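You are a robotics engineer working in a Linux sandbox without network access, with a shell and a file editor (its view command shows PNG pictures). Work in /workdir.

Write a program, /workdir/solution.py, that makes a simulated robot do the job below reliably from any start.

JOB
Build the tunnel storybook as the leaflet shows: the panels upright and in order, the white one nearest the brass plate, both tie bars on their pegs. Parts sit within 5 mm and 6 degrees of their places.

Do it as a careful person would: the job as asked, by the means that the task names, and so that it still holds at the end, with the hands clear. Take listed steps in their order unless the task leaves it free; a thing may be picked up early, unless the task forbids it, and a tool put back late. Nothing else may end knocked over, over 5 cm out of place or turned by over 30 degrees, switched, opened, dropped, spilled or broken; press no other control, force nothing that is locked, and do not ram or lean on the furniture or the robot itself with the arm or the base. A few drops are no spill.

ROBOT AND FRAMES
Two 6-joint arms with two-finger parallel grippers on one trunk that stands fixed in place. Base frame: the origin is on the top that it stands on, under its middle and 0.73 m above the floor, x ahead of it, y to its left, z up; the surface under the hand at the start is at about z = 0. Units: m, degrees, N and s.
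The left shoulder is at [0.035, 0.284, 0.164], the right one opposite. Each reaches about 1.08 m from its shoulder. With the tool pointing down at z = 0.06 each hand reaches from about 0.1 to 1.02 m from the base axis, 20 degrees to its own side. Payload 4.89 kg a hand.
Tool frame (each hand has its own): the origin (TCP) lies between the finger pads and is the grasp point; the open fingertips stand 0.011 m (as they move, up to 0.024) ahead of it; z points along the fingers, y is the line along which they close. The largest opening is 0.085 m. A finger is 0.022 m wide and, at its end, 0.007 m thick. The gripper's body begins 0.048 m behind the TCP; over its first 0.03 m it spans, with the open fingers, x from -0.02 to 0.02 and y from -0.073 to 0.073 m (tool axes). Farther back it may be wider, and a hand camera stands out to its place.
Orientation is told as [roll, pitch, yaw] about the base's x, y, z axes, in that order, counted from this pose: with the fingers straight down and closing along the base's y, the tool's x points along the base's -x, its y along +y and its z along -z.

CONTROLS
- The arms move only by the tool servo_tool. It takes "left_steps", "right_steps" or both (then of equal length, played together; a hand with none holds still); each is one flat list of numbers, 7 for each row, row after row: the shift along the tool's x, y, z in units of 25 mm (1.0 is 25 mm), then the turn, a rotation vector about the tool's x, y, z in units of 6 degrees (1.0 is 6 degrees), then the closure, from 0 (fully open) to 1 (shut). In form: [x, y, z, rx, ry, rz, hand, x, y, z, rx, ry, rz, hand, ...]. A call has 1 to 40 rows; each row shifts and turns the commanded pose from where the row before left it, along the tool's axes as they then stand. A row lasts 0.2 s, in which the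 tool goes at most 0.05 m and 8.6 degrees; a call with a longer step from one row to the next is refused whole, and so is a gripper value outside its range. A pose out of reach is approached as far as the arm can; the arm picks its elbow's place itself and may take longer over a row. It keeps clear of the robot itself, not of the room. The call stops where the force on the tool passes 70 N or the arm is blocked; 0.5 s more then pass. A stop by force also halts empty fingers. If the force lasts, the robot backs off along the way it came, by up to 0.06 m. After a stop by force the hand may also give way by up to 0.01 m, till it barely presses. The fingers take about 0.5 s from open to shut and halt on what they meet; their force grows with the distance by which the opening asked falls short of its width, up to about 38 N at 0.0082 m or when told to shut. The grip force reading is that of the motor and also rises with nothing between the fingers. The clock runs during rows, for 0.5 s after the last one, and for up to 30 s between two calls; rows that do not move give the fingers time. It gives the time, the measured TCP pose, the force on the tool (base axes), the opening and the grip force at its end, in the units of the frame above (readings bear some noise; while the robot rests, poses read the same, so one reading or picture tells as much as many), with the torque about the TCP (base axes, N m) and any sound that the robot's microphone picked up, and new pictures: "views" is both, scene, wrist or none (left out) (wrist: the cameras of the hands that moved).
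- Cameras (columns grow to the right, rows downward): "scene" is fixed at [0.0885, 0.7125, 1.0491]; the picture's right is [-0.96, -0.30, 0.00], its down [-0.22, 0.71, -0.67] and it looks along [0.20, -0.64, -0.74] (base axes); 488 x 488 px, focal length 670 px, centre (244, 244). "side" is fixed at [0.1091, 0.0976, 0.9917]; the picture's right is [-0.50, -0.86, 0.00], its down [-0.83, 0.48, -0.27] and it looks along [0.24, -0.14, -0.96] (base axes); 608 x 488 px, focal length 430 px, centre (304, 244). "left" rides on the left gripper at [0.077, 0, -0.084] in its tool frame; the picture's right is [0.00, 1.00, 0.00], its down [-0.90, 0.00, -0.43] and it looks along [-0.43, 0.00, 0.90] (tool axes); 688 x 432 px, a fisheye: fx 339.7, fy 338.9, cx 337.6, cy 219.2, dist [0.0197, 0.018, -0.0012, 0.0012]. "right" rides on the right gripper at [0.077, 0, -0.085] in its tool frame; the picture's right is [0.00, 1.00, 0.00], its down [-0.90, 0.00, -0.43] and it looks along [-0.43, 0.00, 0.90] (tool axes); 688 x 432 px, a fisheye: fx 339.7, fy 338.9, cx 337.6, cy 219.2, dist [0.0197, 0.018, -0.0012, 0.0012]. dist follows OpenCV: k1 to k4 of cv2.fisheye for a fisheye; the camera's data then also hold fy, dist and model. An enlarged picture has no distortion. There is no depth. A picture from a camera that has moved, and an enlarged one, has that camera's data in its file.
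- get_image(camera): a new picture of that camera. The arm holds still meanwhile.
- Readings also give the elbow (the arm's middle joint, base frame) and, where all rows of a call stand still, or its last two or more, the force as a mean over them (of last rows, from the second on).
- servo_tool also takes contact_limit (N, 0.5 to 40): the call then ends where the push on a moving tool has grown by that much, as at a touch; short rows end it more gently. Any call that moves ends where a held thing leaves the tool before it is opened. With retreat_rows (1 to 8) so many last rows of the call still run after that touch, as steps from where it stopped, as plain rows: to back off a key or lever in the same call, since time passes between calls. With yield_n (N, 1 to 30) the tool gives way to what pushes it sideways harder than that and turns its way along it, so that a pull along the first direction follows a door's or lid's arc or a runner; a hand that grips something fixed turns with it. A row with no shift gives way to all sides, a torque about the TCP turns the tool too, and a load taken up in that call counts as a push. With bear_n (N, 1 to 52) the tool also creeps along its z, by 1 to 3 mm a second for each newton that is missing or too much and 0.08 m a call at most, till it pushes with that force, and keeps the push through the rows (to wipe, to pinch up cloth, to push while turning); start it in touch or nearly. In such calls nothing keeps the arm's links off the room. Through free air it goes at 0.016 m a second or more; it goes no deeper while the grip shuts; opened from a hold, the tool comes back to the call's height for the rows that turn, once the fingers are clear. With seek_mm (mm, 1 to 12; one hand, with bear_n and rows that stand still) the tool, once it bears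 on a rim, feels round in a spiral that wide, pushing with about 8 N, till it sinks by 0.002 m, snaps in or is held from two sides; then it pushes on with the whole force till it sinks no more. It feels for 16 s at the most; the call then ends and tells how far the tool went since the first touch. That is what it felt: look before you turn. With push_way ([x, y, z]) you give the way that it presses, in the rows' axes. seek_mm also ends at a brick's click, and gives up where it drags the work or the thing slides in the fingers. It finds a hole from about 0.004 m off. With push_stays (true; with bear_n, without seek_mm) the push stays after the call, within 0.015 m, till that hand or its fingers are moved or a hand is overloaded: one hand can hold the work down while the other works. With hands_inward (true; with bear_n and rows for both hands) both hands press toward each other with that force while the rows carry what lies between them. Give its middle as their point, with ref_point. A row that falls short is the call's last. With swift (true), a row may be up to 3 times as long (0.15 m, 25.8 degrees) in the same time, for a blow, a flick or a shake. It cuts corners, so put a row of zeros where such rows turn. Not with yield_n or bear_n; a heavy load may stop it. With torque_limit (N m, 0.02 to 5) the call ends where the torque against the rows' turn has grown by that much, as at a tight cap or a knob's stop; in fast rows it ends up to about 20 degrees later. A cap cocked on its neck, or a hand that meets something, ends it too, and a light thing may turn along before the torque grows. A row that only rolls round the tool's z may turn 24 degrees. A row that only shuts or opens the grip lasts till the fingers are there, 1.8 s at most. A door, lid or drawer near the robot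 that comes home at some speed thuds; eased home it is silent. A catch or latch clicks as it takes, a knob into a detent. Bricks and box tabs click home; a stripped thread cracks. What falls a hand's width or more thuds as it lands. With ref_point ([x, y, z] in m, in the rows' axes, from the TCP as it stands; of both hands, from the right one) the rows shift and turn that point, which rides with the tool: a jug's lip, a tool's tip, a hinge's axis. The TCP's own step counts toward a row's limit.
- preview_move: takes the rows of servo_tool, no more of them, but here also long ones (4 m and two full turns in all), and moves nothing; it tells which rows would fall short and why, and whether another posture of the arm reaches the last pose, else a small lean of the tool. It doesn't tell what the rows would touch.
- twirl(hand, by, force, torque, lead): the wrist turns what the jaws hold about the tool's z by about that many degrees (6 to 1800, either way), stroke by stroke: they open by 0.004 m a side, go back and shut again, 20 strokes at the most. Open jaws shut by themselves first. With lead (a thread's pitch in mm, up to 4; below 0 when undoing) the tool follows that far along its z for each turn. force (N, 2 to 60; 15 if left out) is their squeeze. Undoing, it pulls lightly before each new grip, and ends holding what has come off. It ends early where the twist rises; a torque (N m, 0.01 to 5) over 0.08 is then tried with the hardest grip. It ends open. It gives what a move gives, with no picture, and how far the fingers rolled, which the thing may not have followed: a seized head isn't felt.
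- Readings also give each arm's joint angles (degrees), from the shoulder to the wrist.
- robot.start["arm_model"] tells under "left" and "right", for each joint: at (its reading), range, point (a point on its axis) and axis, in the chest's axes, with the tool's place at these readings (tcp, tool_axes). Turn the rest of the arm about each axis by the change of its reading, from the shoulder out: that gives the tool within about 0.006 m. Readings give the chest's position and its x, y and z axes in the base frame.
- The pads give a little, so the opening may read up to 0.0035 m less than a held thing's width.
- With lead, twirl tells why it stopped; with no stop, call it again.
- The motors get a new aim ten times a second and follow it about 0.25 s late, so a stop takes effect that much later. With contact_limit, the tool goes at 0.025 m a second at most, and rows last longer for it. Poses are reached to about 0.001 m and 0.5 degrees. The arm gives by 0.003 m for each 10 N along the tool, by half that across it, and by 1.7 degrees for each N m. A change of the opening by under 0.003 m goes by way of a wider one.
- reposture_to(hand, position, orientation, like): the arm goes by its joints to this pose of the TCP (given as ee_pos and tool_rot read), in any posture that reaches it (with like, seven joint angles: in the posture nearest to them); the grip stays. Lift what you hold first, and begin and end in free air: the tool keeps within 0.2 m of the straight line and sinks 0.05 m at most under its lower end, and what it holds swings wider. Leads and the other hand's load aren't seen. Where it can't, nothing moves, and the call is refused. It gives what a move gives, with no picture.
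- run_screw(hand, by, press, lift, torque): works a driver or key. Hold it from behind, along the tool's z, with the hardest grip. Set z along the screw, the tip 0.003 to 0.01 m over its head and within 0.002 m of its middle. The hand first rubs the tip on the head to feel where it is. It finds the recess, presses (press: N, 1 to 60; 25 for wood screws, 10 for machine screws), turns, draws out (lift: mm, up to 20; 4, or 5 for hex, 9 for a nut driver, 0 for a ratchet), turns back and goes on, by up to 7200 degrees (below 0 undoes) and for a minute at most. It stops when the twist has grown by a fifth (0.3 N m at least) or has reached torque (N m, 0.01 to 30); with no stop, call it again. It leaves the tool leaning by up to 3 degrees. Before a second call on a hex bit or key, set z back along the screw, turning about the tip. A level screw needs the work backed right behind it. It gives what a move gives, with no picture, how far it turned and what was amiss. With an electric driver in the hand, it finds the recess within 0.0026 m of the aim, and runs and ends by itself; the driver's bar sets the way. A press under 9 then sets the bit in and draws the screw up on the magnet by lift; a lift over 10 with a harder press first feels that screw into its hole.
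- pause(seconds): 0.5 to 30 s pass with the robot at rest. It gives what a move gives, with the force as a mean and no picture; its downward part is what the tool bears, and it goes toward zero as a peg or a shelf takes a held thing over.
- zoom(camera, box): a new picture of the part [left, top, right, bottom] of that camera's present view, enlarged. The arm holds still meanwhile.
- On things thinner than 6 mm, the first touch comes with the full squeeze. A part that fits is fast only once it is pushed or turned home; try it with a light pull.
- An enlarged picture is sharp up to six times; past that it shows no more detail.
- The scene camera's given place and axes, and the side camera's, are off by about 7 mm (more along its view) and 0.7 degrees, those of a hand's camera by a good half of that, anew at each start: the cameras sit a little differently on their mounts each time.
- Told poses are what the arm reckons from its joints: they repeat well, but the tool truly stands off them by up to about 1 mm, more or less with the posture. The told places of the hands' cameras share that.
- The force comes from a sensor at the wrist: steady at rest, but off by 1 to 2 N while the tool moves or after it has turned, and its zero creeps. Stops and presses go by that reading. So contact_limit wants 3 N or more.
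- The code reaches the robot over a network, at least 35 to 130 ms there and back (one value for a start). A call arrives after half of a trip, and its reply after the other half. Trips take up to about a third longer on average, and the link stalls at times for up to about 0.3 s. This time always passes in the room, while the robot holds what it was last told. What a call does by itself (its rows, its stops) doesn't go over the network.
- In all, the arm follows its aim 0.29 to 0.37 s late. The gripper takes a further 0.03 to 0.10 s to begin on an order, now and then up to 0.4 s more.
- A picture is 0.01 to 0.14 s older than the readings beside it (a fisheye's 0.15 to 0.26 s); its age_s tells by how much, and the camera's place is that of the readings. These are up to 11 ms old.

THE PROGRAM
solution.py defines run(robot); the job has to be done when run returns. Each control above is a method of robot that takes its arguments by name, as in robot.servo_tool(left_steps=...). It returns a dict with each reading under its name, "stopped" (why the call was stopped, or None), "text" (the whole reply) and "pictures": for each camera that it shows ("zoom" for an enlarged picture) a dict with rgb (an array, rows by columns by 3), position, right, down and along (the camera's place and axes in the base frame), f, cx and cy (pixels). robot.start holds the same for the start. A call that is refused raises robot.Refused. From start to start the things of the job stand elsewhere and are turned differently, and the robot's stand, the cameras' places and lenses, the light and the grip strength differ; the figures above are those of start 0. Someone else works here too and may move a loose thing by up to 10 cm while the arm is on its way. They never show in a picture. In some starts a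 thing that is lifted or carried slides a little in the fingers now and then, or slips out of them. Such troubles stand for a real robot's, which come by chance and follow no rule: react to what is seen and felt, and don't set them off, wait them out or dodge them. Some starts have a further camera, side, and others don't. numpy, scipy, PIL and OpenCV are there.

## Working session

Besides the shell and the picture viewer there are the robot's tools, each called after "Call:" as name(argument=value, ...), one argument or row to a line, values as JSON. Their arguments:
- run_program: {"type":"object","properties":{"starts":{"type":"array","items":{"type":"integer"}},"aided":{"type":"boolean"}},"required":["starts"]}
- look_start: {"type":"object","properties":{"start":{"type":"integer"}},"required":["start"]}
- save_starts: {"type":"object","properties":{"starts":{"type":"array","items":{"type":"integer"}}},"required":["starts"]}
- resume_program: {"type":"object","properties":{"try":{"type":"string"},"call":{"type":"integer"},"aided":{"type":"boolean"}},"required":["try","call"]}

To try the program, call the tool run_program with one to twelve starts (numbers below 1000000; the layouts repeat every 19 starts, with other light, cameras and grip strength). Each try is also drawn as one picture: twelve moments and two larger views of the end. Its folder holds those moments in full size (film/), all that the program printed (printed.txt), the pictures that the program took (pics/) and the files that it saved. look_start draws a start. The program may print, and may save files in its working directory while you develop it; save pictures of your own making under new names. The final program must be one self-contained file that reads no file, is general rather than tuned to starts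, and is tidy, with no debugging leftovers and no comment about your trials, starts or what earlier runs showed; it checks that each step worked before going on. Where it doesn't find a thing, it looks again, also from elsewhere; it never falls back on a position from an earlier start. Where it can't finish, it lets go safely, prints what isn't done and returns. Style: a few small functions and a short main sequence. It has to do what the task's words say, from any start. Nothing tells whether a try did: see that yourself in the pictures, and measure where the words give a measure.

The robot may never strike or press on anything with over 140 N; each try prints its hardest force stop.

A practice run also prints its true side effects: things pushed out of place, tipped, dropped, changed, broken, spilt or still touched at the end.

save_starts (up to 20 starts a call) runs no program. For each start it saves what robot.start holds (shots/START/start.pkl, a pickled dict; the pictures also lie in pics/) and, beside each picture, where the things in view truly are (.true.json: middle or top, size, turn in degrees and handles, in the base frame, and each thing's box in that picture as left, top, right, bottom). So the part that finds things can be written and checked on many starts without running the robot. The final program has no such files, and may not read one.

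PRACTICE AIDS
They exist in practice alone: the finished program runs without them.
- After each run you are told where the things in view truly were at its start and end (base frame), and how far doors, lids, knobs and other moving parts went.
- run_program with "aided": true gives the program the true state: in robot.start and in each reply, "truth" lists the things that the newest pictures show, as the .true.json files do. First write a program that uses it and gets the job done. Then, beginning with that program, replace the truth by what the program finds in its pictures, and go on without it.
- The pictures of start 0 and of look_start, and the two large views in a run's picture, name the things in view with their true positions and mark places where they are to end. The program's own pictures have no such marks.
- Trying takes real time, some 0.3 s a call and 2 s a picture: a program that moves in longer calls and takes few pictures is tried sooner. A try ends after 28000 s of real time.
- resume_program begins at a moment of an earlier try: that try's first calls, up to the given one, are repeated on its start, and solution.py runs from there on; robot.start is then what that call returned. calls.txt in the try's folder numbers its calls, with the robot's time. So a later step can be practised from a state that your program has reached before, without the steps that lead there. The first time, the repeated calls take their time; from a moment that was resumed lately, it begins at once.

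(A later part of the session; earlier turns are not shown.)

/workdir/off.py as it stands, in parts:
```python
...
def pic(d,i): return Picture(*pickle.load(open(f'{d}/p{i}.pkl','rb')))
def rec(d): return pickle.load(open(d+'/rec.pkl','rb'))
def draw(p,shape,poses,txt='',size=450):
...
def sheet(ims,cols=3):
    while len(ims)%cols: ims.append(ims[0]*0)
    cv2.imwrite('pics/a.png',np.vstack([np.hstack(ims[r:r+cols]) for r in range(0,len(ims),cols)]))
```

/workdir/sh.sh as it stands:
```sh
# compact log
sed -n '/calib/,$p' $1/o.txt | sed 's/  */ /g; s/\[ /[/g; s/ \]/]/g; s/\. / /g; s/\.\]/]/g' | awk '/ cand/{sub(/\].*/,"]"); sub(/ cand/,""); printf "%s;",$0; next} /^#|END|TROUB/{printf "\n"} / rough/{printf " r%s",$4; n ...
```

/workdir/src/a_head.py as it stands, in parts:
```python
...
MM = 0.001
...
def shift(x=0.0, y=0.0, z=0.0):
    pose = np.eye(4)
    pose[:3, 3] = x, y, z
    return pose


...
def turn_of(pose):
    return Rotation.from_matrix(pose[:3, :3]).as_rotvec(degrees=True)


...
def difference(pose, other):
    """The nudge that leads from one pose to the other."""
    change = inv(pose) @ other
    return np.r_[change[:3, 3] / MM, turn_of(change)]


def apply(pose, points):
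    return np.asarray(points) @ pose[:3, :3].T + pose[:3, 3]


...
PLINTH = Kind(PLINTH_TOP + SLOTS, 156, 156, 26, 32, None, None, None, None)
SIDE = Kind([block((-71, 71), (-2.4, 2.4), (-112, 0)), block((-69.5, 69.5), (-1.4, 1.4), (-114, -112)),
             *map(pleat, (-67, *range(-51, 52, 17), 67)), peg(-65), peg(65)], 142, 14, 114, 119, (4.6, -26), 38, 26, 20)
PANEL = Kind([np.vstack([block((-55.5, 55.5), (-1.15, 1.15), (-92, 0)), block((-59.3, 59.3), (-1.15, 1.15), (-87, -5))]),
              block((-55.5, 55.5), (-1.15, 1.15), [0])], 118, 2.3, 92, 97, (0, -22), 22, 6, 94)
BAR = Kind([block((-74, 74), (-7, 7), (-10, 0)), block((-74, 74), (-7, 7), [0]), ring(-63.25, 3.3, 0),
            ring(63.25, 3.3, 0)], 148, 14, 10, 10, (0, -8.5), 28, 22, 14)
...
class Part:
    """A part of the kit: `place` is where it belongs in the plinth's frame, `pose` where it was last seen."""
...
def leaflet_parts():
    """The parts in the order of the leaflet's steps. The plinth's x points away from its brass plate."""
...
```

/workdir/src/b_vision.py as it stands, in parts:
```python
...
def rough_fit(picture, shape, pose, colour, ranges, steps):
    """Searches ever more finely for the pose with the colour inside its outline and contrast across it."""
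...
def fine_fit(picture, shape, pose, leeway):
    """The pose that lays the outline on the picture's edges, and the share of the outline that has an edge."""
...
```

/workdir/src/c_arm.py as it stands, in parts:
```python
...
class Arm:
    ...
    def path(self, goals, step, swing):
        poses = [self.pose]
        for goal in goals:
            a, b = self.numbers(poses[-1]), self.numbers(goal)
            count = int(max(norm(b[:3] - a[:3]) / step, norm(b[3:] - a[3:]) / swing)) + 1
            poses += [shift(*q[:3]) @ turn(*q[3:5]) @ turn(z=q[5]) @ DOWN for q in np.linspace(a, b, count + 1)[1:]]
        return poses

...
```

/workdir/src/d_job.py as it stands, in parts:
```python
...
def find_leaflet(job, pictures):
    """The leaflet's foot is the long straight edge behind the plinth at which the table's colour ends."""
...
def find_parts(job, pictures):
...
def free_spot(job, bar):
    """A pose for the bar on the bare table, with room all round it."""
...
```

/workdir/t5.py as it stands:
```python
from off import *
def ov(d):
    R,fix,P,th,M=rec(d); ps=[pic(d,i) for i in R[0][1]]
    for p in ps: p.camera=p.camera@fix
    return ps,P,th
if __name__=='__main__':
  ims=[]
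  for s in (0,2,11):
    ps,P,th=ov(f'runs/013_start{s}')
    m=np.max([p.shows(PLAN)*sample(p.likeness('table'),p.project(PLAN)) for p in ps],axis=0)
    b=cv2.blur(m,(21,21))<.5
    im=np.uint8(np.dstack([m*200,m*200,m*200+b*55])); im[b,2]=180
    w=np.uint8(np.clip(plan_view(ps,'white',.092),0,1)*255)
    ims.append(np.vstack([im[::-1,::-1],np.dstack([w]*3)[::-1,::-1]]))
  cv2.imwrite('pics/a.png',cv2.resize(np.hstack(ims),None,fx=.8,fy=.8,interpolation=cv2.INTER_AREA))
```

```bash
cd /workdir && cat src/e_build.py src/y_test.py src/z_debug.py
```

```text
# ---------------------------------------------------------------- choosing a grip

def grips(arm, kind, pose):
    """The tool's poses in a part's frame by which it may be held, plainest first."""
    options, heading = [], arm.numbers(arm.pose)[5]
    for x, lean, yaw in itertools.product(span(51, 17), span(24, 8), (0, 180)):
        if abs(x) < kind.length / 2 - 22:
            tips = nudge([x, kind.grip[0], kind.grip[1] + 0.19 * abs(lean), 0, lean, 0])
            grip = tips @ nudge([0, 0, 24, 0, 0, yaw]) @ DOWN
            options.append((abs(x) / 17 + abs(lean) / 10 + abs(arm.numbers(pose @ grip)[5] - heading) / 400, grip))
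    return [grip for _, grip in sorted(options, key=lambda option: option[0])]


def filled(shape):
    """Points that fill the shape's pieces, at most 8 mm apart."""
    return np.vstack([block(*(np.linspace(low, high, int((high - low) / 8) + 2)
                              for low, high in zip(piece.min(axis=0) / MM, piece.max(axis=0) / MM)))
                      for piece in shape])


def meets(points, things, margin):
    """Whether any point lies in or under one of these (shape, pose) pairs."""
    for shape, pose in things:
        local, corners = apply(inv(pose), points), np.vstack(shape)
        if np.any(np.all(local < corners.max(axis=0) + margin, axis=1)
                  & np.all(local[:, :2] > corners.min(axis=0)[:2] - margin, axis=1)):
            return True
    return False


def carried(kind, pose):
    return raised(pose, CLEAR_HEIGHT + max(kind.height, 40) * MM)


def drawn_clear(job, kind, pose):
    """A pose just above this one from which the part can rise without catching on an arm's base."""
    pose = shift(z=8 * MM) @ pose
    for arm in (job.arm, job.other_arm):
        away = min(apply(pose, block(span(kind.length / 2, 4), [0], [0]))[:, :2] - arm.root[:2], key=norm)
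        if kind is BAR and norm(away) < 0.125:
            pose = shift(*away * (0.125 / norm(away) - 1)) @ pose
    return pose


def choose_grip(job, part, goal):
    kind, hand = part.kind, filled(fingers(part.kind.opening) + WRIST)
    way = [carried(kind, part.pose), part.pose, carried(kind, drawn_clear(job, kind, part.pose)),
           carried(kind, goal), goal]
    for margin in (10 * MM, 3 * MM):
        for grip in grips(job.arm, kind, part.pose):
            if (not meets(apply(part.pose @ grip, hand), job.around(part), margin)
                    and job.arm.reaches(*(pose @ grip for pose in way))):
                return grip
    raise Trouble('the hand cannot get at it')


# ---------------------------------------------------------------- looking at one part

def level(pose):
    return shift(*pose[:3, 3]) @ turn(z=np.degrees(np.arctan2(pose[1, 0], pose[0, 0])))


def inspect(job, part, pose):
    """The part's pose from a close look at where it should be, or None. A panel is seen a little from its front."""
    shape, aim = part.kind.shape, level(pose) @ shift(y=0.035 if part.kind is PANEL else 0)
    views = (raised(aim @ turn(*turn_of(grip)) @ shift(-0.02, 0, -0.135), CLEAR_HEIGHT + 0.02)
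             for grip in grips(job.arm, part.kind, aim))
    view = next(filter(job.arm.reaches, views), None)
    if view is None:
        return None
    job.arm.move(view, opening=85)
    picture = job.eye.close_up(apply(pose, np.vstack(shape)), job.around(part))
    roll = 0 if part.kind is BAR else 3
    pose, score = rough_fit(picture, shape, level(pose), part.colour, [18, 14, 0, roll, 0, 6], [3, 1, 1, 3, 1, 1])
    pose, share = fine_fit(picture, shape, pose, [3, 3, 0.1, roll / 3, 0, 2])
    return pose if score > 0.4 and share > 0.5 else None


def guesses(job, part, goal):
    """Where the part was last seen, where it was going, then where new overviews suggest that it is."""
    if part.pose is not None:
        yield from [part.pose, goal]
    for yaw in (0, 90):
        find_parts(job, overview(job, yaw))
        yield from part.guesses


def locate(job, part, goal):
    for guess in guesses(job, part, goal):
        pose = inspect(job, part, guess)
        if pose is not None:
            return pose
    raise Trouble('it was not found')


def held_pose(job, part, expected):
    """The held part's pose in the tool's frame: between the pads it can only have slid or pivoted in its plane."""
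    shape = part.kind.shape
    corners = apply(expected, np.vstack(shape))
    if part.kind is PANEL:
        corners[:, 0] = np.maximum(corners[:, 0], corners[:, 0].max() - 0.03)
    picture = job.eye.close_up(apply(job.arm.pose, corners))
    start = job.eye.tool_in(picture) @ expected
    pose, score = rough_fit(picture, shape, start, part.colour, [12, 0.7, 10, 0, 12, 0], [1.5, 0.7, 2.5, 1, 1.5, 1])
    pose, share = fine_fit(picture, shape, pose, [3, 0.5, 1, 0.2, 1, 0.3])
    if score < 0.4 or share < 0.5:
        raise Trouble('it is not seen in the fingers')
    return expected @ nudge(difference(start, pose) * [1, 0, 1, 0, 1, 0])


# ---------------------------------------------------------------- moving one part

def pick(job, part, grip):
    arm, kind, tool = job.arm, part.kind, part.pose @ grip
    arm.move(raised(tool, arm.pose[2, 3] - 0.02), shift(z=(12 - kind.grip[1]) * MM) @ tool, opening=kind.opening)
    arm.touch(tool, 6)
    if arm.measured()[2, 3] > tool[2, 3] + 3 * MM:
        raise Trouble('the fingers met something on their way')
    arm.open_to(0)
    if abs(arm.opening() - kind.width) > 1.2:
        arm.open_to(max(kind.opening, arm.opening() + 5))
        raise Trouble('the fingers did not close on it')
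    clear = drawn_clear(job, kind, part.pose)
    arm.move(clear @ grip, carried(kind, clear) @ grip, step=0.025)


def lower(arm, kind, seat):
    """Lowers the held part until it bears; returns whether the tool has come down to the seat."""
    slack = (2 + kind.entry / 10) * MM
    arm.touch(shift(z=seat[2, 3] - slack - 2 * MM - arm.pose[2, 3]) @ arm.pose, 8)
    if not arm.holds():
        raise Trouble('it slipped out of the fingers')
    return arm.measured()[2, 3] < seat[2, 3] + slack


def put(job, part, grip, goal):
    arm, kind, held = job.arm, part.kind, inv(grip)
    arm.move(carried(kind, goal) @ grip)
    for _ in range(4):
        held = held_pose(job, part, held)
        seat = goal @ inv(held)
        arm.move(carried(kind, goal) @ inv(held), shift(z=(kind.entry + 16) * MM) @ seat)
        if lower(arm, kind, seat) or (arm.feel_round() and lower(arm, kind, seat)):
            part.pose = goal
            arm.open_to(kind.release)
            return
        arm.move(raised(arm.pose, (carried(kind, goal) @ inv(held))[2, 3]), step=0.02)
    raise Trouble('it does not go in')


def withdraw(job, part, grip):
    """Lifts the hand clear; a part that it still holds is first set down where it came from."""
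    arm = job.arm
    if arm.holds():
        above = carried(part.kind, part.pose) @ grip
        arm.move(raised(arm.pose, above[2, 3]), above, step=0.025)
        arm.touch(part.pose @ grip, 6)
        arm.open_to(part.kind.release)
    arm.move(raised(arm.pose, CLEAR_HEIGHT + 0.025), step=0.02)


def sits(pose, goal):
    miss = min((difference(goal, pose @ turn(z=yaw)) for yaw in (0, 180)), key=norm)
    return norm(miss[:3]) < 4 and norm(miss[3:]) < 3


def bring(job, part, goal):
    """Looks at the part and moves it, over again until it is seen to sit at the goal."""
    for attempt in itertools.count():
        part.pose = locate(job, part, goal)
        if sits(part.pose, goal):
            return
        if attempt == 5:
            raise Trouble('five tries did not bring it to its place')
        grip = choose_grip(job, part, goal)
        try:
            pick(job, part, grip)
            put(job, part, grip, goal)
        except Trouble as trouble:
            print(f'{part.name}: {trouble}')
        withdraw(job, part, grip)


def set_bars_aside(job):
    """Moves a bar to a free spot if the finished book would stand in the hand's way."""
    book = [(part.kind.shape, job.goal(part)) for part in job.parts]
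    for bar in job.parts:
        if bar.kind is BAR and bar.pose is not None:
            if meets(apply(bar.pose @ DOWN, filled(fingers(BAR.opening))), book, 12 * MM):
                bring(job, bar, free_spot(job, bar))
def run(robot):
    job=Job(robot); make_room(job); survey(job)
    try:
        set_bars_aside(job)
        for part in job.parts:
            bring(job,part,job.goal(part)); part.built=True
        verdict(job)
    except Trouble as e:
        pic_id(job.eye.wide()); LOG('TROUBLE',e)


# ---- development only
import pickle, time, traceback
np.set_printoptions(precision=1, suppress=True, linewidth=200)
class D: f=None; truth={}; pics=[]; rec=[]; t=0; job=None; n=0
def LOG(*a): print(*a, file=D.f, flush=True)
def note(r):
    D.t=r.get('t',D.t); by={}
    for t in r.get('truth') or []:
        if 'centre' in t and any(w in t['name'] for w in('painted','pleated','tie bar','plinth','slotted','storybook')): by.setdefault(t['name'],[]).append(t)
    for n,ts in by.items():
        old=D.truth.get(n,[]); k=2 if any(w in n for w in('pleated','tie bar','slotted')) else 1
        if len(ts)<k:
            old=[o for o in old if norm(np.subtract(o['centre'],ts[0]['centre']))>0.004]
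            old.sort(key=lambda o:-norm(np.subtract(o['centre'],ts[0]['centre']))); ts=ts+old[:1]
        if len(D.truth.get(n,[]))==k and D.job and D.job.arm.closure<1:
            for t in ts:
                if min(norm(np.subtract(o['centre'],t['centre'])) for o in D.truth[n])>0.008: LOG('  MOVED',D.n,n,[o['centre'] for o in D.truth[n]],'->',t['centre'],t['yaw'],t.get('tilt'))
        D.truth[n]=ts
class Spy:
    def __init__(s,r): s.r=r; s.start=r.start; s.Refused=r.Refused; note(r.start)
    def __getattr__(s,n):
        def call(**k):
            r=getattr(s.r,n)(**k); D.n+=1; note(r)
            for p in (r.get('pictures') or {}).values(): p['call']=D.n; p['truth']=r.get('truth')
            if r.get('stopped') and 'changed by as much' not in r['stopped'] and 'it sank' not in r['stopped']: LOG('   STOP',D.n,r['stopped'])
            for l in r['text'].split('\n'):
                if any(w in l for w in('sound','heard','thud','click')): LOG('   SOUND',D.n,l[:200])
            return r
        return call
def true_of(part,pose):
    key={id(SIDE):'pleated',id(BAR):'tie bar',id(PLINTH):'plinth'}.get(id(part.kind),part.colour+' painted')
    ts=[t for n,v in D.truth.items() if key in n for t in v]
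    if not ts or pose is None: return None
    c=apply(pose,np.array({id(SIDE):[0,4.55,-50],id(BAR):[0,0,-5],id(PLINTH):[0,0,-13]}.get(id(part.kind),[0,0,-46]))*MM)
    t=min(ts,key=lambda t:norm(c-t['centre'])); yaw=np.degrees(np.arctan2(pose[1,0],pose[0,0]))
    return np.r_[(c-t['centre'])@pose[:3,:3]/MM,(yaw-t['yaw']+45)%90-45,t['tilt']]
def wrap(name,after):
    f=globals()[name]
    def g(*a,**k):
        try: r=f(*a,**k)
        except Trouble as e: LOG('  !',D.n,name,e); raise
        after(r,*a); return r
    globals()[name]=g
def pic_id(p):
    if not hasattr(p,'i'):
        p.i=p.data['call']; pickle.dump((p.data,p.camera,D.job.eye.table_hue,p.things),open('p%d.pkl'%p.i,'wb'))
    return p.i
def _rough(r,p,shape,pose,col,*trials): D.rec.append(('rough',pic_id(p),shape,pose,col,trials,r)); LOG('     rough',pic_id(p),col,'%.2f'%r[1],difference(pose,r[0]))
def _fine(r,p,shape,pose,lee): D.rec.append(('fine',pic_id(p),shape,pose,lee,r)); LOG('     fine ',pic_id(p),'%.2f'%r[1],difference(pose,r[0]))
def _cand(r,job,part,pics): D.rec.append(('cand',[pic_id(p) for p in pics])); LOG('  cand',part.name,*[true_of(part,p) for p in r])
wrap('rough_fit',_rough); wrap('fine_fit',_fine); wrap('candidates',_cand)
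wrap('calibrate',lambda r,job,g:LOG(' calib',difference(np.eye(4),job.eye.fix),true_of(job.plinth,job.plinth.pose),'hue %.2f %.2f'%tuple(job.eye.table_hue)))
wrap('choose_grip',lambda r,job,part,goal:LOG('  grip',np.r_[apply(r,[0,0,.024])[0]/MM,np.degrees(np.arcsin(r[0,2])),np.sign(r[0,0])]))
wrap('inspect',lambda r,job,part,*a:LOG('  seen',D.n,true_of(part,r)))
wrap('held_pose',lambda r,job,part,e:LOG('  held',D.n,difference(e,r)[[0,2,4]],'err',true_of(part,job.arm.measured()@r)))
_touch=Arm.touch
def touch(s,g,f):
    r=_touch(s,g,f); (r or s.closure==1) and LOG('  touch',int(r),'%.1f'%((s.measured()-g)[2,3]/MM)); return r
Arm.touch=touch
_play=Arm.play
def play(s,p,**k):
    r=_play(s,p,**k)
    if s.closure==1 and D.part:
        e=true_of(D.part,s.measured()@inv(D.grip))
        if e is not None and norm(e-D.e)>3.2: LOG('  SLID',D.n,-e,'w',s.opening(),'z %.3f'%s.pose[2,3]); D.e=e
    if 'seek_mm' in k: LOG('  SEEK',s.reply['text'].split('first touch')[-1][:30])
    return r
Arm.play=play; D.part=None
_pick=pick
def pick(job,part,grip): D.part,D.grip,D.e=part,grip,np.zeros(5); return _pick(job,part,grip)
_bring=bring
def bring(job,part,goal): LOG('#',D.n,part.name); return _bring(job,part,goal)
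wrap('pick',lambda *a:0); wrap('put',lambda *a:0)
def verdict(job):
    P=D.truth['dark wooden plinth'][0]; P=shift(*P['centre'][:2],.032); bad=[]; worst=0
    for part in job.parts:
        e=true_of(part,P@part.place); worst=max(worst,norm(e[:3]))
        if norm(e[:3])>3.5 or max(abs(e[3:]))>3: bad.append((part.name,e))
    LOG('VERDICT','BAD' if bad else 'OK','%.1f'%worst,bad)
#MORE
_Job=Job
def Job(robot): D.job=_Job(robot); return D.job
_run=run
def run(robot):
    D.f=open('o.txt','w'); t0=time.time()
    try: _run(Spy(robot))
    except Exception: LOG(traceback.format_exc()); raise
    finally:
        LOG('END calls',D.n,'t',D.t,'real %d'%(time.time()-t0),'cpu %d'%time.process_time())
        if D.job: pickle.dump((D.rec,D.job.eye.fix,D.job.plinth.pose,D.truth,D.job.eye.mount),open('rec.pkl','wb'))
```

```bash
cd /workdir && cat off.py show.py ed.py && ls runs && du -sh runs && df -h . | tail -1 && sh sh.sh runs/015_start17 | cut -c1-700 | head -40
```

```text
import pickle,glob,time,sys,os
exec(''.join(open(f).read() for f in sorted(glob.glob('src/[a-e]_*.py'))))
np.set_printoptions(precision=2,suppress=True,linewidth=170)
def pic(d,i): return Picture(*pickle.load(open(f'{d}/p{i}.pkl','rb')))
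def rec(d): return pickle.load(open(d+'/rec.pkl','rb'))
def draw(p,shape,poses,txt='',size=450):
    im=np.ascontiguousarray(p.data['rgb'][...,::-1]); im=(255*(im/255.)**.7).astype(np.uint8)
    for pose,c in zip(poses[::-1],[(0,255,0),(0,0,255),(255,0,0)]):
        try: P,_=outline(p,shape,pose)
        except Trouble: continue
        for u in p.project(apply(pose,P)): cv2.circle(im,np.int32(u*8),12,c,-1,cv2.LINE_AA,3)
    cv2.putText(im,txt,(5,25),0,.9,(0,255,255),2)
    im=cv2.copyMakeBorder(im,0,688-im.shape[0],0,688-im.shape[1],cv2.BORDER_CONSTANT)
    return cv2.resize(im,(size,size),interpolation=cv2.INTER_AREA)
def sheet(ims,cols=3):
    while len(ims)%cols: ims.append(ims[0]*0)
    cv2.imwrite('pics/a.png',np.vstack([np.hstack(ims[r:r+cols]) for r in range(0,len(ims),cols)]))
from off import *
# show.py run_start:ids ...
ims=[]
for a in sys.argv[1:]:
    d,ids=a.split(':'); d='runs/'+d.replace('_','_start'); R=rec(d)[0]
    for i in map(int,ids.split(',')):
        rs=[r for r in R if r[1]==i]; p=pic(d,i)
        ims.append(draw(p,rs[-1][2],[rs[0][3],rs[-1][-1][0]],f'{d[5:]}:{i}') if rs else draw(p,None,[],f'{d[5:]}:{i}'))
sheet(ims,min(3,len(ims)))
def sub(f,a,b):
    f='/workdir/src/'+f; s=open(f).read(); assert s.count(a)==1,(f,a,s.count(a)); open(f,'w').write(s.replace(a,b))
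def between(f,a,b,new):
    f='/workdir/src/'+f; s=open(f).read(); i=s.index(a); j=s.index(b,i) if b else len(s); open(f,'w').write(s[:i]+new+s[j:])
002_start1
003_start1
004_start1
005_start0
005_start2
006_start1
007_start1
008_start1
009_start0
009_start13
009_start15
009_start16
009_start2
009_start9
010_start0
010_start2
010_start3
010_start7
011_start0
011_start3
012_start0
013_start0
013_start11
013_start2
013_start4
013_start5
013_start8
014_start4
015_start0
015_start17
015_start4
015_start6
1.4G	runs
/dev/vda        252G  2.8G   79G   4% /
 calib [0.4 2.3 1.9 0.1 0.2 -0.2] [0 -0.9 0.7 0 0] hue 0.08 -0.24 | left side [-2.2 5 0 0 3]; right side [-2.4 8.3 0 1 3]; orange panel [-1.9 -0.5 0 0 0]; red panel [-1 -0.2 0 -2 0]; blue panel [-1 -0.3 0 0 0]; pink panel [-0.1 1 0 1 0]; teal panel [-4.1 -0.1 0 0 0]; yellow panel [1.1 -0.9 0 1 0]; green panel [-5.1 -0.3 0 0 0]; white panel [1 0.1 0 1 0]; back tie bar [0 1 0 -1 0]; front tie bar [-1.2 -1.9 0 2 0];
# 28 back tie bar | r0.80 f0.99 seen 31 [-0.2 0 0.1 -0.5 0] | grip [-0 -0 1] | r0.73 f0.91 held 38 [1.5 0.4 0.8] err [1.3 -0.5 0.5 -0.3 0] | touch 1 5.5 | r0.73 f0.98 seen 45 [-0.1 0.1 0.1 -0 0] |
# 45 left side | r0.73 f0.86 seen 48 [-0.7 -0.3 -0.1 0.2 3] | grip [-0 -0 1] | SLID 52 [1.1 0.7 -0.7 -0.1 -3] w 14.0 z 0.117 | r0.66 f0.77 held 55 [1.7 -0.4 0.2] err [0.6 -0.6 0.9 -0 0] | touch 1 5.7 | r0.68 f0.86 seen 62 [0.6 0.4 0.7 0.1 0] |
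# 62 right side | r0.80 f0.85 seen 65 [-0.1 -0.5 -0.1 -0.2 3] | grip [0 0 -1] | SLID 69 [-0.7 0.8 -1.2 0.5 -3] w 14.0 z 0.117 | SLID 70 [-0.7 2.7 -24.2 -0.4 -1] w 13.299999999999999 z 0.277 | r0.47 f0.52 held 72 [-3.9 -11.9 1.5] err [-4.8 -2 11.8 0.1 1] | touch 1 37.2 | SLID 75 [0.2 1.2 -23.7 -0.3 -5] w 13.299999999999999 z 0.162 | SEEK : [-0.0046, -0.0009, -0.0065] | | touch 1 29.6 | r0.72 f0.85 held 78 [3.4 -10.8 -3.3] err [-0.7 -0.7 1.2 0.3 6] | SLID 79 [0.7 0.4 -24.4 -0.2 -1] w 13.299999999999999 z 0.183 | touch 1 6.2 | r0.71 f0.83 seen 85 [-0.8 -1.1 0.7 0.1 0] |
# 85 orange panel | r0.68 f0.91 seen 88 [-0.5 -0.9 0 0.1 0] | grip [0 0 -1] | SLID 93 [0.2 0.5 -3 -0 -1] w 2.0999999999999996 z 0.259 | r0.78 f0.74 held 95 [2.6 -9.6 1.5] err [0.9 -0.3 -6.3 -0.1 0] | touch 1 7.3 | r0.68 f0.97 seen 102 [-0.1 -0.2 0.7 -0 0] |
# 102 red panel | r0.72 f0.92 seen 105 [-1 -1.5 -0 -0.2 0] | grip [0 0 -1] | r0.72 f0.74 held 112 [-2 -10.3 -2.5] err [-1.6 -0.5 -10 -0.3 0] | SLID 114 [1.9 0.5 -2.4 -0.2 -1] w 2.0999999999999996 z 0.129 | touch 1 6.0 | r0.63 f0.95 seen 119 [-0.9 -0.6 0.7 0 0] |
# 119 blue panel | r0.79 f0.91 seen 122 [-0.2 -0.4 0 -0.1 0] | grip [0 0 -1] | r0.85 f0.78 held 129 [1 -1.2 0.9] err [-0.1 -0.1 -1 -0.2 0] | touch 1 12.3 | r0.69 f0.95 seen 136 [1 0.1 0.7 0.1 0] |
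# 136 pink panel | r0.75 f0.90 seen 139 [-0.2 -1.5 0 -0.2 0] | grip [0 0 -1] | r0.76 f0.94 held 146 [-0.8 0.1 -9.1] err [6.3 -0.8 2.5 -0.1 0] | SLID 147 [-0.6 0.6 -2.2 0.1 -9] w 2.0999999999999996 z 0.236 | SLID 148 [-2.9 0.9 -2.8 0.2 -14] w 2.0999999999999996 z 0.212 | touch 1 98.7 | SLID 149 [-9.6 1 -0.1 -0.8 -37] w 2.0999999999999996 z 0.212 | SEEK : [0.0002, 0.0099, -0.0272] |ch | SLID 150 [-21.1 1.1 9.3 -1.1 -66] w 2.0999999999999996 z 0.140 | touch 1 26.7 | r0.56 f0.52 held 152 [-4.9 4.5 4.6] err [17.9 -0.6 -6.6 0.6 66] | SLID 153 [-21.6 1.1 9 0.2 -53] w 2.0999999999999996 z 0.232 | SLID 154 [-22.2 0 10.7 0.1 -58] w 2.0999999999999996 z 0.175 | touch 1 66.4 | SLID 155 [-24.5 0.9 14 0.5
TROUBLE the hand cannot get at it |
END calls 162 t 300.8 real 333 cpu 39 |
```

```bash
cd /workdir && python show.py 015_17:95,112,146,72,38 015_0:208 && python - <<'E'
E
```

```text
(no output)
```

View /workdir/pics/a.png

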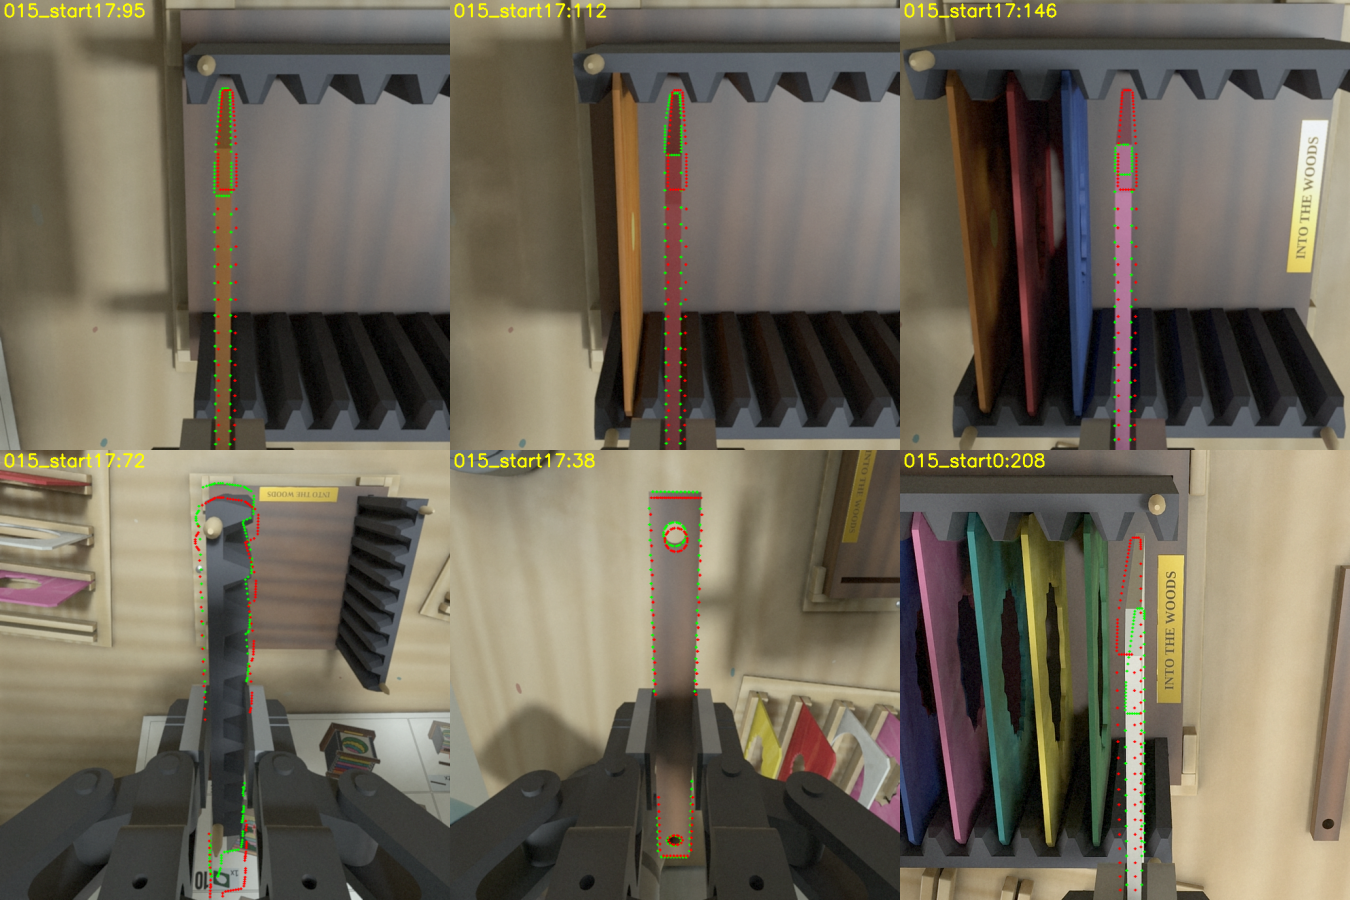

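```bash
cd /workdir && for d in runs/011* runs/013* runs/015*; do echo "== $d"; grep -E "^#|SLID" $d/o.txt | awk '/^#/{n=$3" "$4; next} {print n, $0}' | sed 's/  */ /g; s/9999*[0-9]* z/ z/' | grep -v "side SLID.* -3. \] w 14.0 z 0.11" | head -12; done
```

```text
== runs/011_start0
== runs/011_start3
== runs/013_start0
right side SLID 50 [-2.1 0. -1.8 -0.3] w 14.0 z 0.117
back tie SLID 206 [ 2.1 -0.9 -11.2 1.5] w 14.0 z 0.192
back tie SLID 207 [ 0.1 -0. -7.7 -1.6] w 14.3 z 0.183
back tie SLID 209 [-0.6 0.4 -5.8 -0.1] w 14.0 z 0.172
back tie SLID 210 [-1.1 0.6 -2.7 -0.2] w 14.0 z 0.162
== runs/013_start11
left side SLID 37 [ 1. 2. -0.7 0.3] w 13.8 z 0.278
left side SLID 38 [ 1.2 0.2 -3.2 -0.2] w 13.8 z 0.162
pink panel SLID 118 [ 0.2 1.2 -3. -0.5] w 2.0 z 0.260
teal panel SLID 134 [-1. 1. -3.8 -0. ] w 2.0 z 0.236
yellow panel SLID 152 [-0.2 1.3 -6.9 -0.2] w 2.0 z 0.133
white panel SLID 197 [ 0.1 1.7 -3.9 -0.2] w 2.0 z 0.259
back tie SLID 211 [ 2.2 -0.2 -0.5 0.1] w 13.8 z 0.025
back tie SLID 213 [-0.1 0.8 -0.1 -0.3] w 13.8 z 0.182
== runs/013_start2
back tie SLID 187 [-2.5 -0.2 0.6 0.1] w 14.0 z 0.193
== runs/013_start4
pink panel SLID 111 [ 2. 0. -1. 0.3] w 1.9 z 0.259
back tie SLID 186 [ 0.7 0.7 -2.7 -1.7] w 14.0 z 0.190
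back tie SLID 189 [-1.2 -0. -0.2 -0.3] w 14.0 z 0.169
== runs/013_start5
orange panel SLID 67 [ 0.4 0.1 -5.8 -0. ] w 2.0 z 0.237
blue panel SLID 96 [ 0.1 0.1 -4.1 0.3] w 2.0 z 0.259
yellow panel SLID 142 [ 0.4 -0.4 -10.2 -0.2] w 2.0 z 0.237
green panel SLID 159 [-1.7 -0.2 -1.8 -0. ] w 2.0 z 0.236
== runs/013_start8
red panel SLID 85 [ 2.3 -0.5 -0.8 0.6] w 2.0 z 0.099
pink panel SLID 115 [ 2.2 -0.7 0.3 0.4] w 2.0 z 0.099
green panel SLID 161 [ 5. -0.6 -1.8 -0.1] w 2.0 z 0.259
white panel SLID 176 [ 2.1 -0.8 0.2 0.5] w 1.6 z 0.259
back tie SLID 192 [ 2.4 -0.2 0.7 -0. ] w 14.0 z 0.184
== runs/015_start0
left side SLID 53 [-0.6 0.1 -1. -0.4 -3. ] w 14.0 z 0.277
right side SLID 71 [-1.5 0.3 -0.6 0.1 -0. ] w 14.0 z 0.277
white panel SLID 209 [-0.8 -0.2 0. 0.2 -5. ] w 1.6 z 0.235
white panel SLID 210 [-2.3 0.3 0. 0.2 -8. ] w 2.0 z 0.214
white panel SLID 211 [ -3.8 0. 0.5 0.4 -19. ] w 2.0 z 0.203
white panel SLID 215 [-5.2 -0.3 1.4 -0. -1. ] w 2.0 z 0.227
== runs/015_start17
right side SLID 70 [ -0.7 2.7 -24.2 -0.4 -1. ] w 13.2 z 0.277
right side SLID 75 [ 0.2 1.2 -23.7 -0.3 -5. ] w 13.2 z 0.162
right side SLID 79 [ 0.7 0.4 -24.4 -0.2 -1. ] w 13.2 z 0.183
orange panel SLID 93 [ 0.2 0.5 -3. -0. -1. ] w 2.0 z 0.259
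red panel SLID 114 [ 1.9 0.5 -2.4 -0.2 -1. ] w 2.0 z 0.129
pink panel SLID 147 [-0.6 0.6 -2.2 0.1 -9. ] w 2.0 z 0.236
pink panel SLID 148 [ -2.9 0.9 -2.8 0.2 -14. ] w 2.0 z 0.212
pink panel SLID 149 [ -9.6 1. -0.1 -0.8 -37. ] w 2.0 z 0.212
pink panel SLID 150 [-21.1 1.1 9.3 -1.1 -66. ] w 2.0 z 0.140
pink panel SLID 153 [-21.6 1.1 9. 0.2 -53. ] w 2.0 z 0.232
pink panel SLID 154 [-22.2 0. 10.7 0.1 -58. ] w 2.0 z 0.175
pink panel SLID 155 [-24.5 0.9 14. 0.5 -75. ] w 2.0 z 0.175
== runs/015_start4
left side SLID 53 [ 0.2 0.4 -1.5 0.2 -3. ] w 14.0 z 0.277
back tie SLID 227 [ 0.5 0.1 -0.1 0.2 -4. ] w 14.0 z 0.164
back tie SLID 228 [ 0.2 0.1 -0.3 0.4 -0. ] w 14.0 z 0.152
== runs/015_start6
```

```bash
cd /workdir && cat > held_data.py <<'E'
from off import *
import re
def held_sets(pats=('runs/011*','runs/013*','runs/015*')):
    for d in sorted(sum((glob.glob(p) for p in pats),[])):
        if not os.path.exists(d+'/rec.pkl'): continue
        R,fix,plinth,truth,mount=rec(d); name=None; first=False
        for l in open(d+'/o.txt'):
            if l.startswith('#'): name=' '.join(l.split()[2:])
            if l.startswith('  grip'): first=True
            m=re.match(r'  held (\d+)',l)
            if m:
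                i=int(m.group(1)); rs=[r for r in R if r[1]==i]
                part=[p for p in leaflet_parts() if p.name==name][0]
                yield d,i,part,rs[0][3],first,plinth,truth
                first=False
def true_err(p,part,pose):
    key={id(SIDE):'pleated',id(BAR):'tie bar'}.get(id(part.kind),part.colour+' painted')
    ts=[t for t in p.data.get('truth') or [] if key in t['name']]
    if not ts: return None,None
    c=apply(pose,np.array({id(SIDE):[0,4.55,-50],id(BAR):[0,0,-5]}.get(id(part.kind),[0,0,-46]))*MM)
    t=min(ts,key=lambda t:norm(c-t['centre']))
    return np.r_[(t['centre']-c)@pose[:3,:3]/MM,t['tilt']],t
if __name__=='__main__':
    last=None
    for d,i,part,start,first,plinth,truth in held_sets():
        if not first: continue
        p=pic(d,i); e,t=true_err(p,part,start)
        if e is None: continue
        P=truth['dark wooden plinth'][0]['centre']
        g=apply(shift(*P[:2],.032)@part.place,np.array({id(SIDE):[0,4.55,-50]}.get(id(part.kind),[0,0,0]))*MM)
        if d!=last: print('\n'+d[5:],end=' '); last=d
        print(part.name.split()[-1][0],'%.1f,%.1f'%tuple((t['centre']-g)[:2]/MM),end=' ')
E
python held_data.py
```

```text
Traceback (most recent call last):
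  File "/workdir/held_data.py", line 25, in <module>
    for d,i,part,start,first,plinth,truth in held_sets():
                                             ~~~~~~~~~^^
  File "/workdir/held_data.py", line 13, in held_sets
    part=[p for p in leaflet_parts() if p.name==name][0]
         ~~~~~~~~~~~~~~~~~~~~~~~~~~~~~~~~~~~~~~~~~~~~^^^
IndexError: list index out of range
```

```bash
cd /workdir && grep -h "^#" runs/011_start3/o.txt runs/013_start5/o.txt | head -3; sed -i "s/name=' '.join(l.split()\[2:\])/name=l/; s/if p.name==name/if p.name in name/" held_data.py && python held_data.py
```

```text
# 29 left side grip [  0.    4.6  -2.    0.   -0.  180. ]
# 44 right side grip [  0.    4.6  -2.    0.   -0.  180. ]
# 59 orange panel grip [  0.   0.   2.   0.  -0. 180.]

015_start0 b -96.0,49.0 s -1.0,-0.7 s -2.0,0.7 p -1.5,-1.0 p -1.5,0.0 p -1.5,0.0 p -1.5,0.0 p -1.5,-1.0 p -1.5,0.0 p -0.5,-1.0 p -0.5,-1.0 b -1.0,-1.0 b -1.0,-1.0 
015_start17 b -271.0,-74.0 s -2.0,-0.7 s -2.0,1.7 p -0.5,0.0 p -1.5,1.0 p -1.5,0.0 p -1.5,1.0 
015_start4 b -261.0,60.0 s 0.0,-0.7 s 2.0,0.7 p -0.5,0.0 p -0.5,0.0 p 0.5,0.0 p -0.5,0.0 p -0.5,-1.0 p 1.5,0.0 p -0.5,0.0 p 0.5,1.0 b 1.0,0.0 b 0.0,0.0 
```

```bash
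cd /workdir && sh sh.sh runs/015_start6 | cut -c1-500 && cat t6.py | head -30 && cat > t7.py <<'E'
from off import *
class J(Job):
    def __init__(s): s.plinth,s.parts=Part('plinth',PLINTH,'brown'),leaflet_parts()
def load(d):
    R,fix,plinth,truth,mount=rec(d); job=J(); job.plinth.pose=plinth
    pics=[pic(d,i) for i in [r for r in R if r[0]=='cand'][0][1]]
    for p in pics: p.camera=p.camera@fix
    job.leaflet=find_leaflet(job,pics); find_parts(job,pics); return job
if __name__=='__main__':
    job=load(sys.argv[1]); print(job.plinth.pose[:3,3])
    for p in job.parts: print(p.name,p.pose[:3,3],turn_of(p.pose)[2])
    s=free_spot(job,job.parts[-2]); print(s[:3,3],turn_of(s))
    sheet([draw(p,None,[]) for p in job.pictures])
E
python t7.py runs/015_start6
```

```text
 calib [2.2 2.3 -1.6 -0.2 0.1 0.5] [-0.3 -1.1 0.1 0 0] hue 0.14 -0.24 | left side [-1.9 5.7 0 -1 3]; right side [0.1 6.8 0 0 3]; orange panel [-1.2 1.9 0 0 0]; red panel [2.9 -1.2 0 -1 0]; blue panel [-2.6 1.5 0 0 0]; pink panel [5 0.7 0 -1 0]; teal panel [-1.7 1 0 0 0]; yellow panel [-0.1 -1 0 -1 0]; green panel [-9.3 1.9 0 0 0]; white panel [-2 0.1 0 -1 0]; back tie bar [-0.2 1 0 -1 0]; front tie bar [-0.9 1.8 0 2 0];
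# 28 back tie bar | r0.83 f1.00 seen 31 [-0.9 0.6 0.1 -0.4 0] | ! 181 choose_grip the hand cannot get at it |
TROUBLE the hand cannot get at it |
END calls 182 t 64.8 real 163 cpu 29 |
from t5 import *
import off
class J: pass
def truth(ps):
    o={}
    for p in ps:
        for t in p.data['truth']:
            if 'centre' in t: o[t['name'],tuple(np.round(t['centre'],2))]=t
    return list(o.values())
fp=off.find_patches; S=[]
def f2(plan,al,l,w):
    r=fp(plan,al,l,w); S.clear()
    for p in r:
        c=tuple(np.int32(np.round((p[:2,3]-PLAN[0,0,:2])/CELL))); y=turn_of(p)[2]; S.append((patch_mean(plan,l,w,y)-patch_mean(plan,l+24,w+24,y))[c]/(1-l*w/(l+24)/(w+24)))
    return r
off.find_patches=f2
for d in sum([sorted(glob.glob('runs/'+a)) for a in sys.argv[1:]],[]):
    ps,P,_=ov(d); th=truth(ps); j=J(); j.plinth=Part('p',PLINTH,'brown'); j.plinth.pose=P; j.parts=leaflet_parts(); j.leaflet=find_leaflet(j,ps)
    t=[t for t in th if 'storybook' in t['name']][0]; o=[str(difference(shift(*t['centre'][:2])@turn(z=t['yaw']+180),j.leaflet@turn(x=-27))[[0,1,5]].round())+'%.2f/%.2f'%(S+[0])[:2].__iter__().__reduce__()[1][0].__class__(S+[0])[:2].__class__.__call__ if 0 else str(difference(shift(*t['centre'][:2])@turn(z=t['yaw']+180),j.leaflet@turn(x=-27))[[0,1,5]].round())]
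    for part in j.parts:
        c=candidates(j,part,ps); part.pose=c[0] if c else None
        key='pleated' if part.kind is SIDE else 'tie' if part.kind is BAR else part.colour+' painted'; C=np.array([t['centre'][:2] for t in th if key in t['name']])
        ok=[norm(C-p[:2,3],axis=1).min()<.016 for p in c]
        o.append('%s:%s%d/%d'%(part.colour[:3],'' if ok and ok[0] else 'BAD',100*max([s for s,k in zip(S,ok) if k]+[0]),100*max([s for s,k in zip(S,ok) if not k]+[0])))
    print(d[-7:],' '.join(o))
[ 0.34 -0.06  0.03]
left side [ 0.39 -0.28  0.12] 92.99999999999999
right side [0.37 0.2  0.12] 119.99999999999999
orange panel [0.28 0.15 0.1 ] 119.99999999999999
red panel [ 0.25 -0.29  0.1 ] 92.99999999999999
blue panel [0.25 0.13 0.1 ] 119.99999999999999
pink panel [ 0.34 -0.28  0.1 ] 92.99999999999999
teal panel [0.32 0.17 0.1 ] 119.99999999999999
yellow panel [ 0.21 -0.29  0.1 ] 92.99999999999999
green panel [0.21 0.1  0.1 ] 119.99999999999999
white panel [ 0.29 -0.29  0.1 ] 92.99999999999999
back tie bar [ 0.47 -0.06  0.01] 81.00000000000001
front tie bar [ 0.16 -0.09  0.01] 153.0
[0.18 0.3  0.01] [ 0.  0. 30.]
```

View /workdir/pics/a.png

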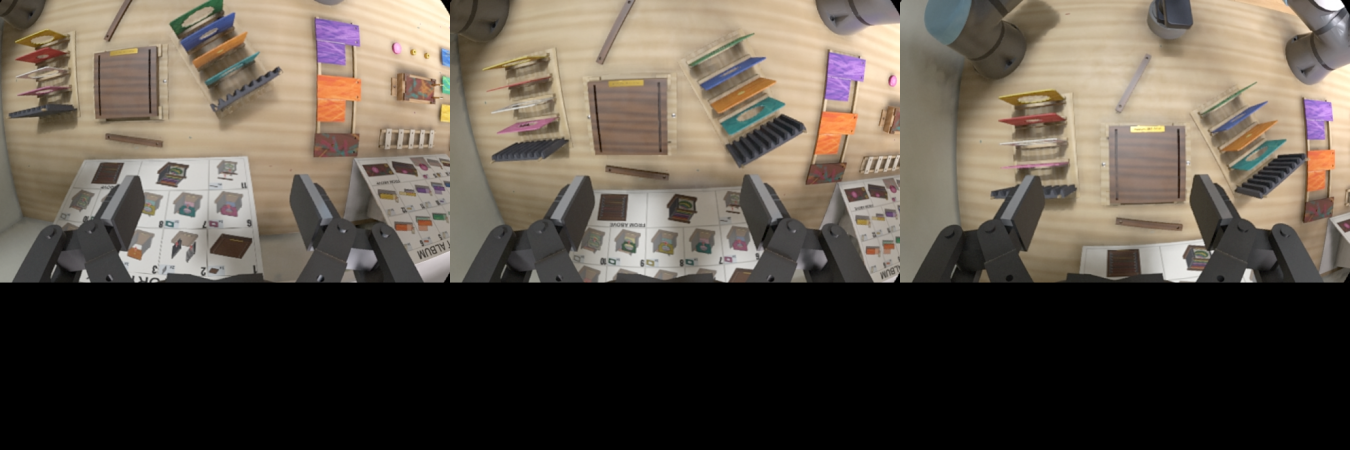

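```bash
cd /workdir && cat > t8.py <<'E'
from held_data import *
for d,i,part,start,first,plinth,truth in held_sets():
    if part.kind is PANEL or not first: continue
    p=pic(d,i); e,t=true_err(p,part,start); sh=part.kind.shape
    a,s=rough_fit(p,sh,start,part.colour,[6,0.7,-part.kind.grip[1],0,0,0],[1.5,.7,2,1,1,1])
    b,f=fine_fit(p,sh,a,[2,.5,2,.2,.2,.3])
    print(d[5:],i,part.name[:9],'%.2f %.2f'%(s,f),difference(start,a)[:3].round(1),difference(start,b).round(1),'' if e is None else e.round(1))
E
python t8.py | sed 's/  */ /g; s/_start/_/'
```

```text
015_0 38 front tie 0.69 0.95 [-0.7 -0.9 0.5] [-0.7 -1. 0.2 0. 0.2 -0.1] [-1.7 -1.1 0.4 0. ]
015_0 55 left side 0.78 0.82 [ 0.4 -1.1 0. ] [-0.4 -1. -0.5 -0. -0. 0. ] [-0.4 0.2 -1.3 0. ]
015_0 72 right sid 0.76 0.83 [-2.6 1. 0. ] [-2.1 1. -0.1 -0. 0. 0. ] [-1.2 0.4 -0.5 0. ]
015_0 246 back tie 0.71 0.96 [-1.5 0.9 0.5] [-1.3 1. 0.7 -0. 0.1 0. ] [-1.5 0.5 0.4 0. ]
015_0 263 front tie 0.68 0.66 [-6. 1. 3.] [-6.5 1. 3.9 -0. 0.1 0.2] [-2.3 0.2 0.1 0. ]
015_17 38 back tie 0.73 0.92 [1.5 0.5 1.5] [ 1.4 0.6 1. -0. 0.3 -0.1] [ 1.4 0.4 -0.2 0. ]
015_17 55 left side 0.65 0.79 [1.9 0.3 0. ] [ 1.6 0.5 -0.3 -0.1 0.2 -0. ] [ 1. 0.6 -1.3 0. ]
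015_17 72 right sid 0.67 0.78 [ -1.9 0.2 -23. ] [ -1.6 0. -22.7 -0. 0.1 -0.2] [ -0.5 2.1 -23.8 1. ]
015_4 38 back tie 0.73 0.89 [0.4 1. 0.5] [ 0.6 1. 0. -0. 0.3 -0. ] [ 2. 0.5 -0. 1. ]
015_4 55 left side 0.65 0.73 [ 0.4 0.7 -4. ] [ 0.1 0.8 -1.9 0.1 -0. -0.1] [-0.1 -0. -1. 1. ]
015_4 72 right sid 0.69 0.85 [ 0.8 -1. 0. ] [ 0.8 -1.1 -1.7 0. 0.2 -0. ] [ 1.2 0.6 -0.9 0. ]
015_4 225 back tie 0.64 0.84 [2.2 1. 1. ] [ 2.7 1.1 1.7 0. 0.1 -0. ] [ 0.8 0.4 -0.3 0. ]
015_4 244 front tie 0.74 0.74 [2.3 0.9 1.5] [ 2.5 0.9 1.7 -0. -0.1 -0.2] [1.2 0.9 0.1 0. ]
```

```bash
cd /workdir && cat > t9.py <<'E'
from held_data import *
ims=[]
for d,i,part,start,first,plinth,truth in held_sets(['runs/015*']):
    if (d[-2:],i) not in [('t0',263),('t4',225),('t4',244)]: continue
    p=pic(d,i); e,t=true_err(p,part,start); sh=part.kind.shape
    a,s=rough_fit(p,sh,start,part.colour,[6,1.5,-part.kind.grip[1],0,0,0],[1.5,.75,2,1,1,1])
    b,f=fine_fit(p,sh,a,[2,.5,2,.2,.2,.3])
    print(d[5:],i,part.name[:9],'%.2f %.2f'%(s,f),difference(start,a)[:3].round(1),difference(start,b).round(1),'' if e is None else e.round(1))
    ims.append(draw(p,sh,[start,b],str(i),688)[:,170:520])
sheet(ims)
E
python t9.py | sed 's/  */ /g; s/_start/_/'
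```

```text
015_0 263 front tie 0.68 0.66 [-6. 0.9 3. ] [-6.6 1. 3.9 -0. 0.1 0.2] [-2.3 0.2 0.1 0. ]
015_4 225 back tie 0.64 0.82 [2.3 1.1 1. ] [ 2.7 1.1 1.7 0. 0.1 -0. ] [ 0.8 0.4 -0.3 0. ]
015_4 244 front tie 0.73 0.74 [2.3 0.9 1. ] [ 2.5 0.9 1.7 -0. -0.1 -0.2] [1.2 0.9 0.1 0. ]
```

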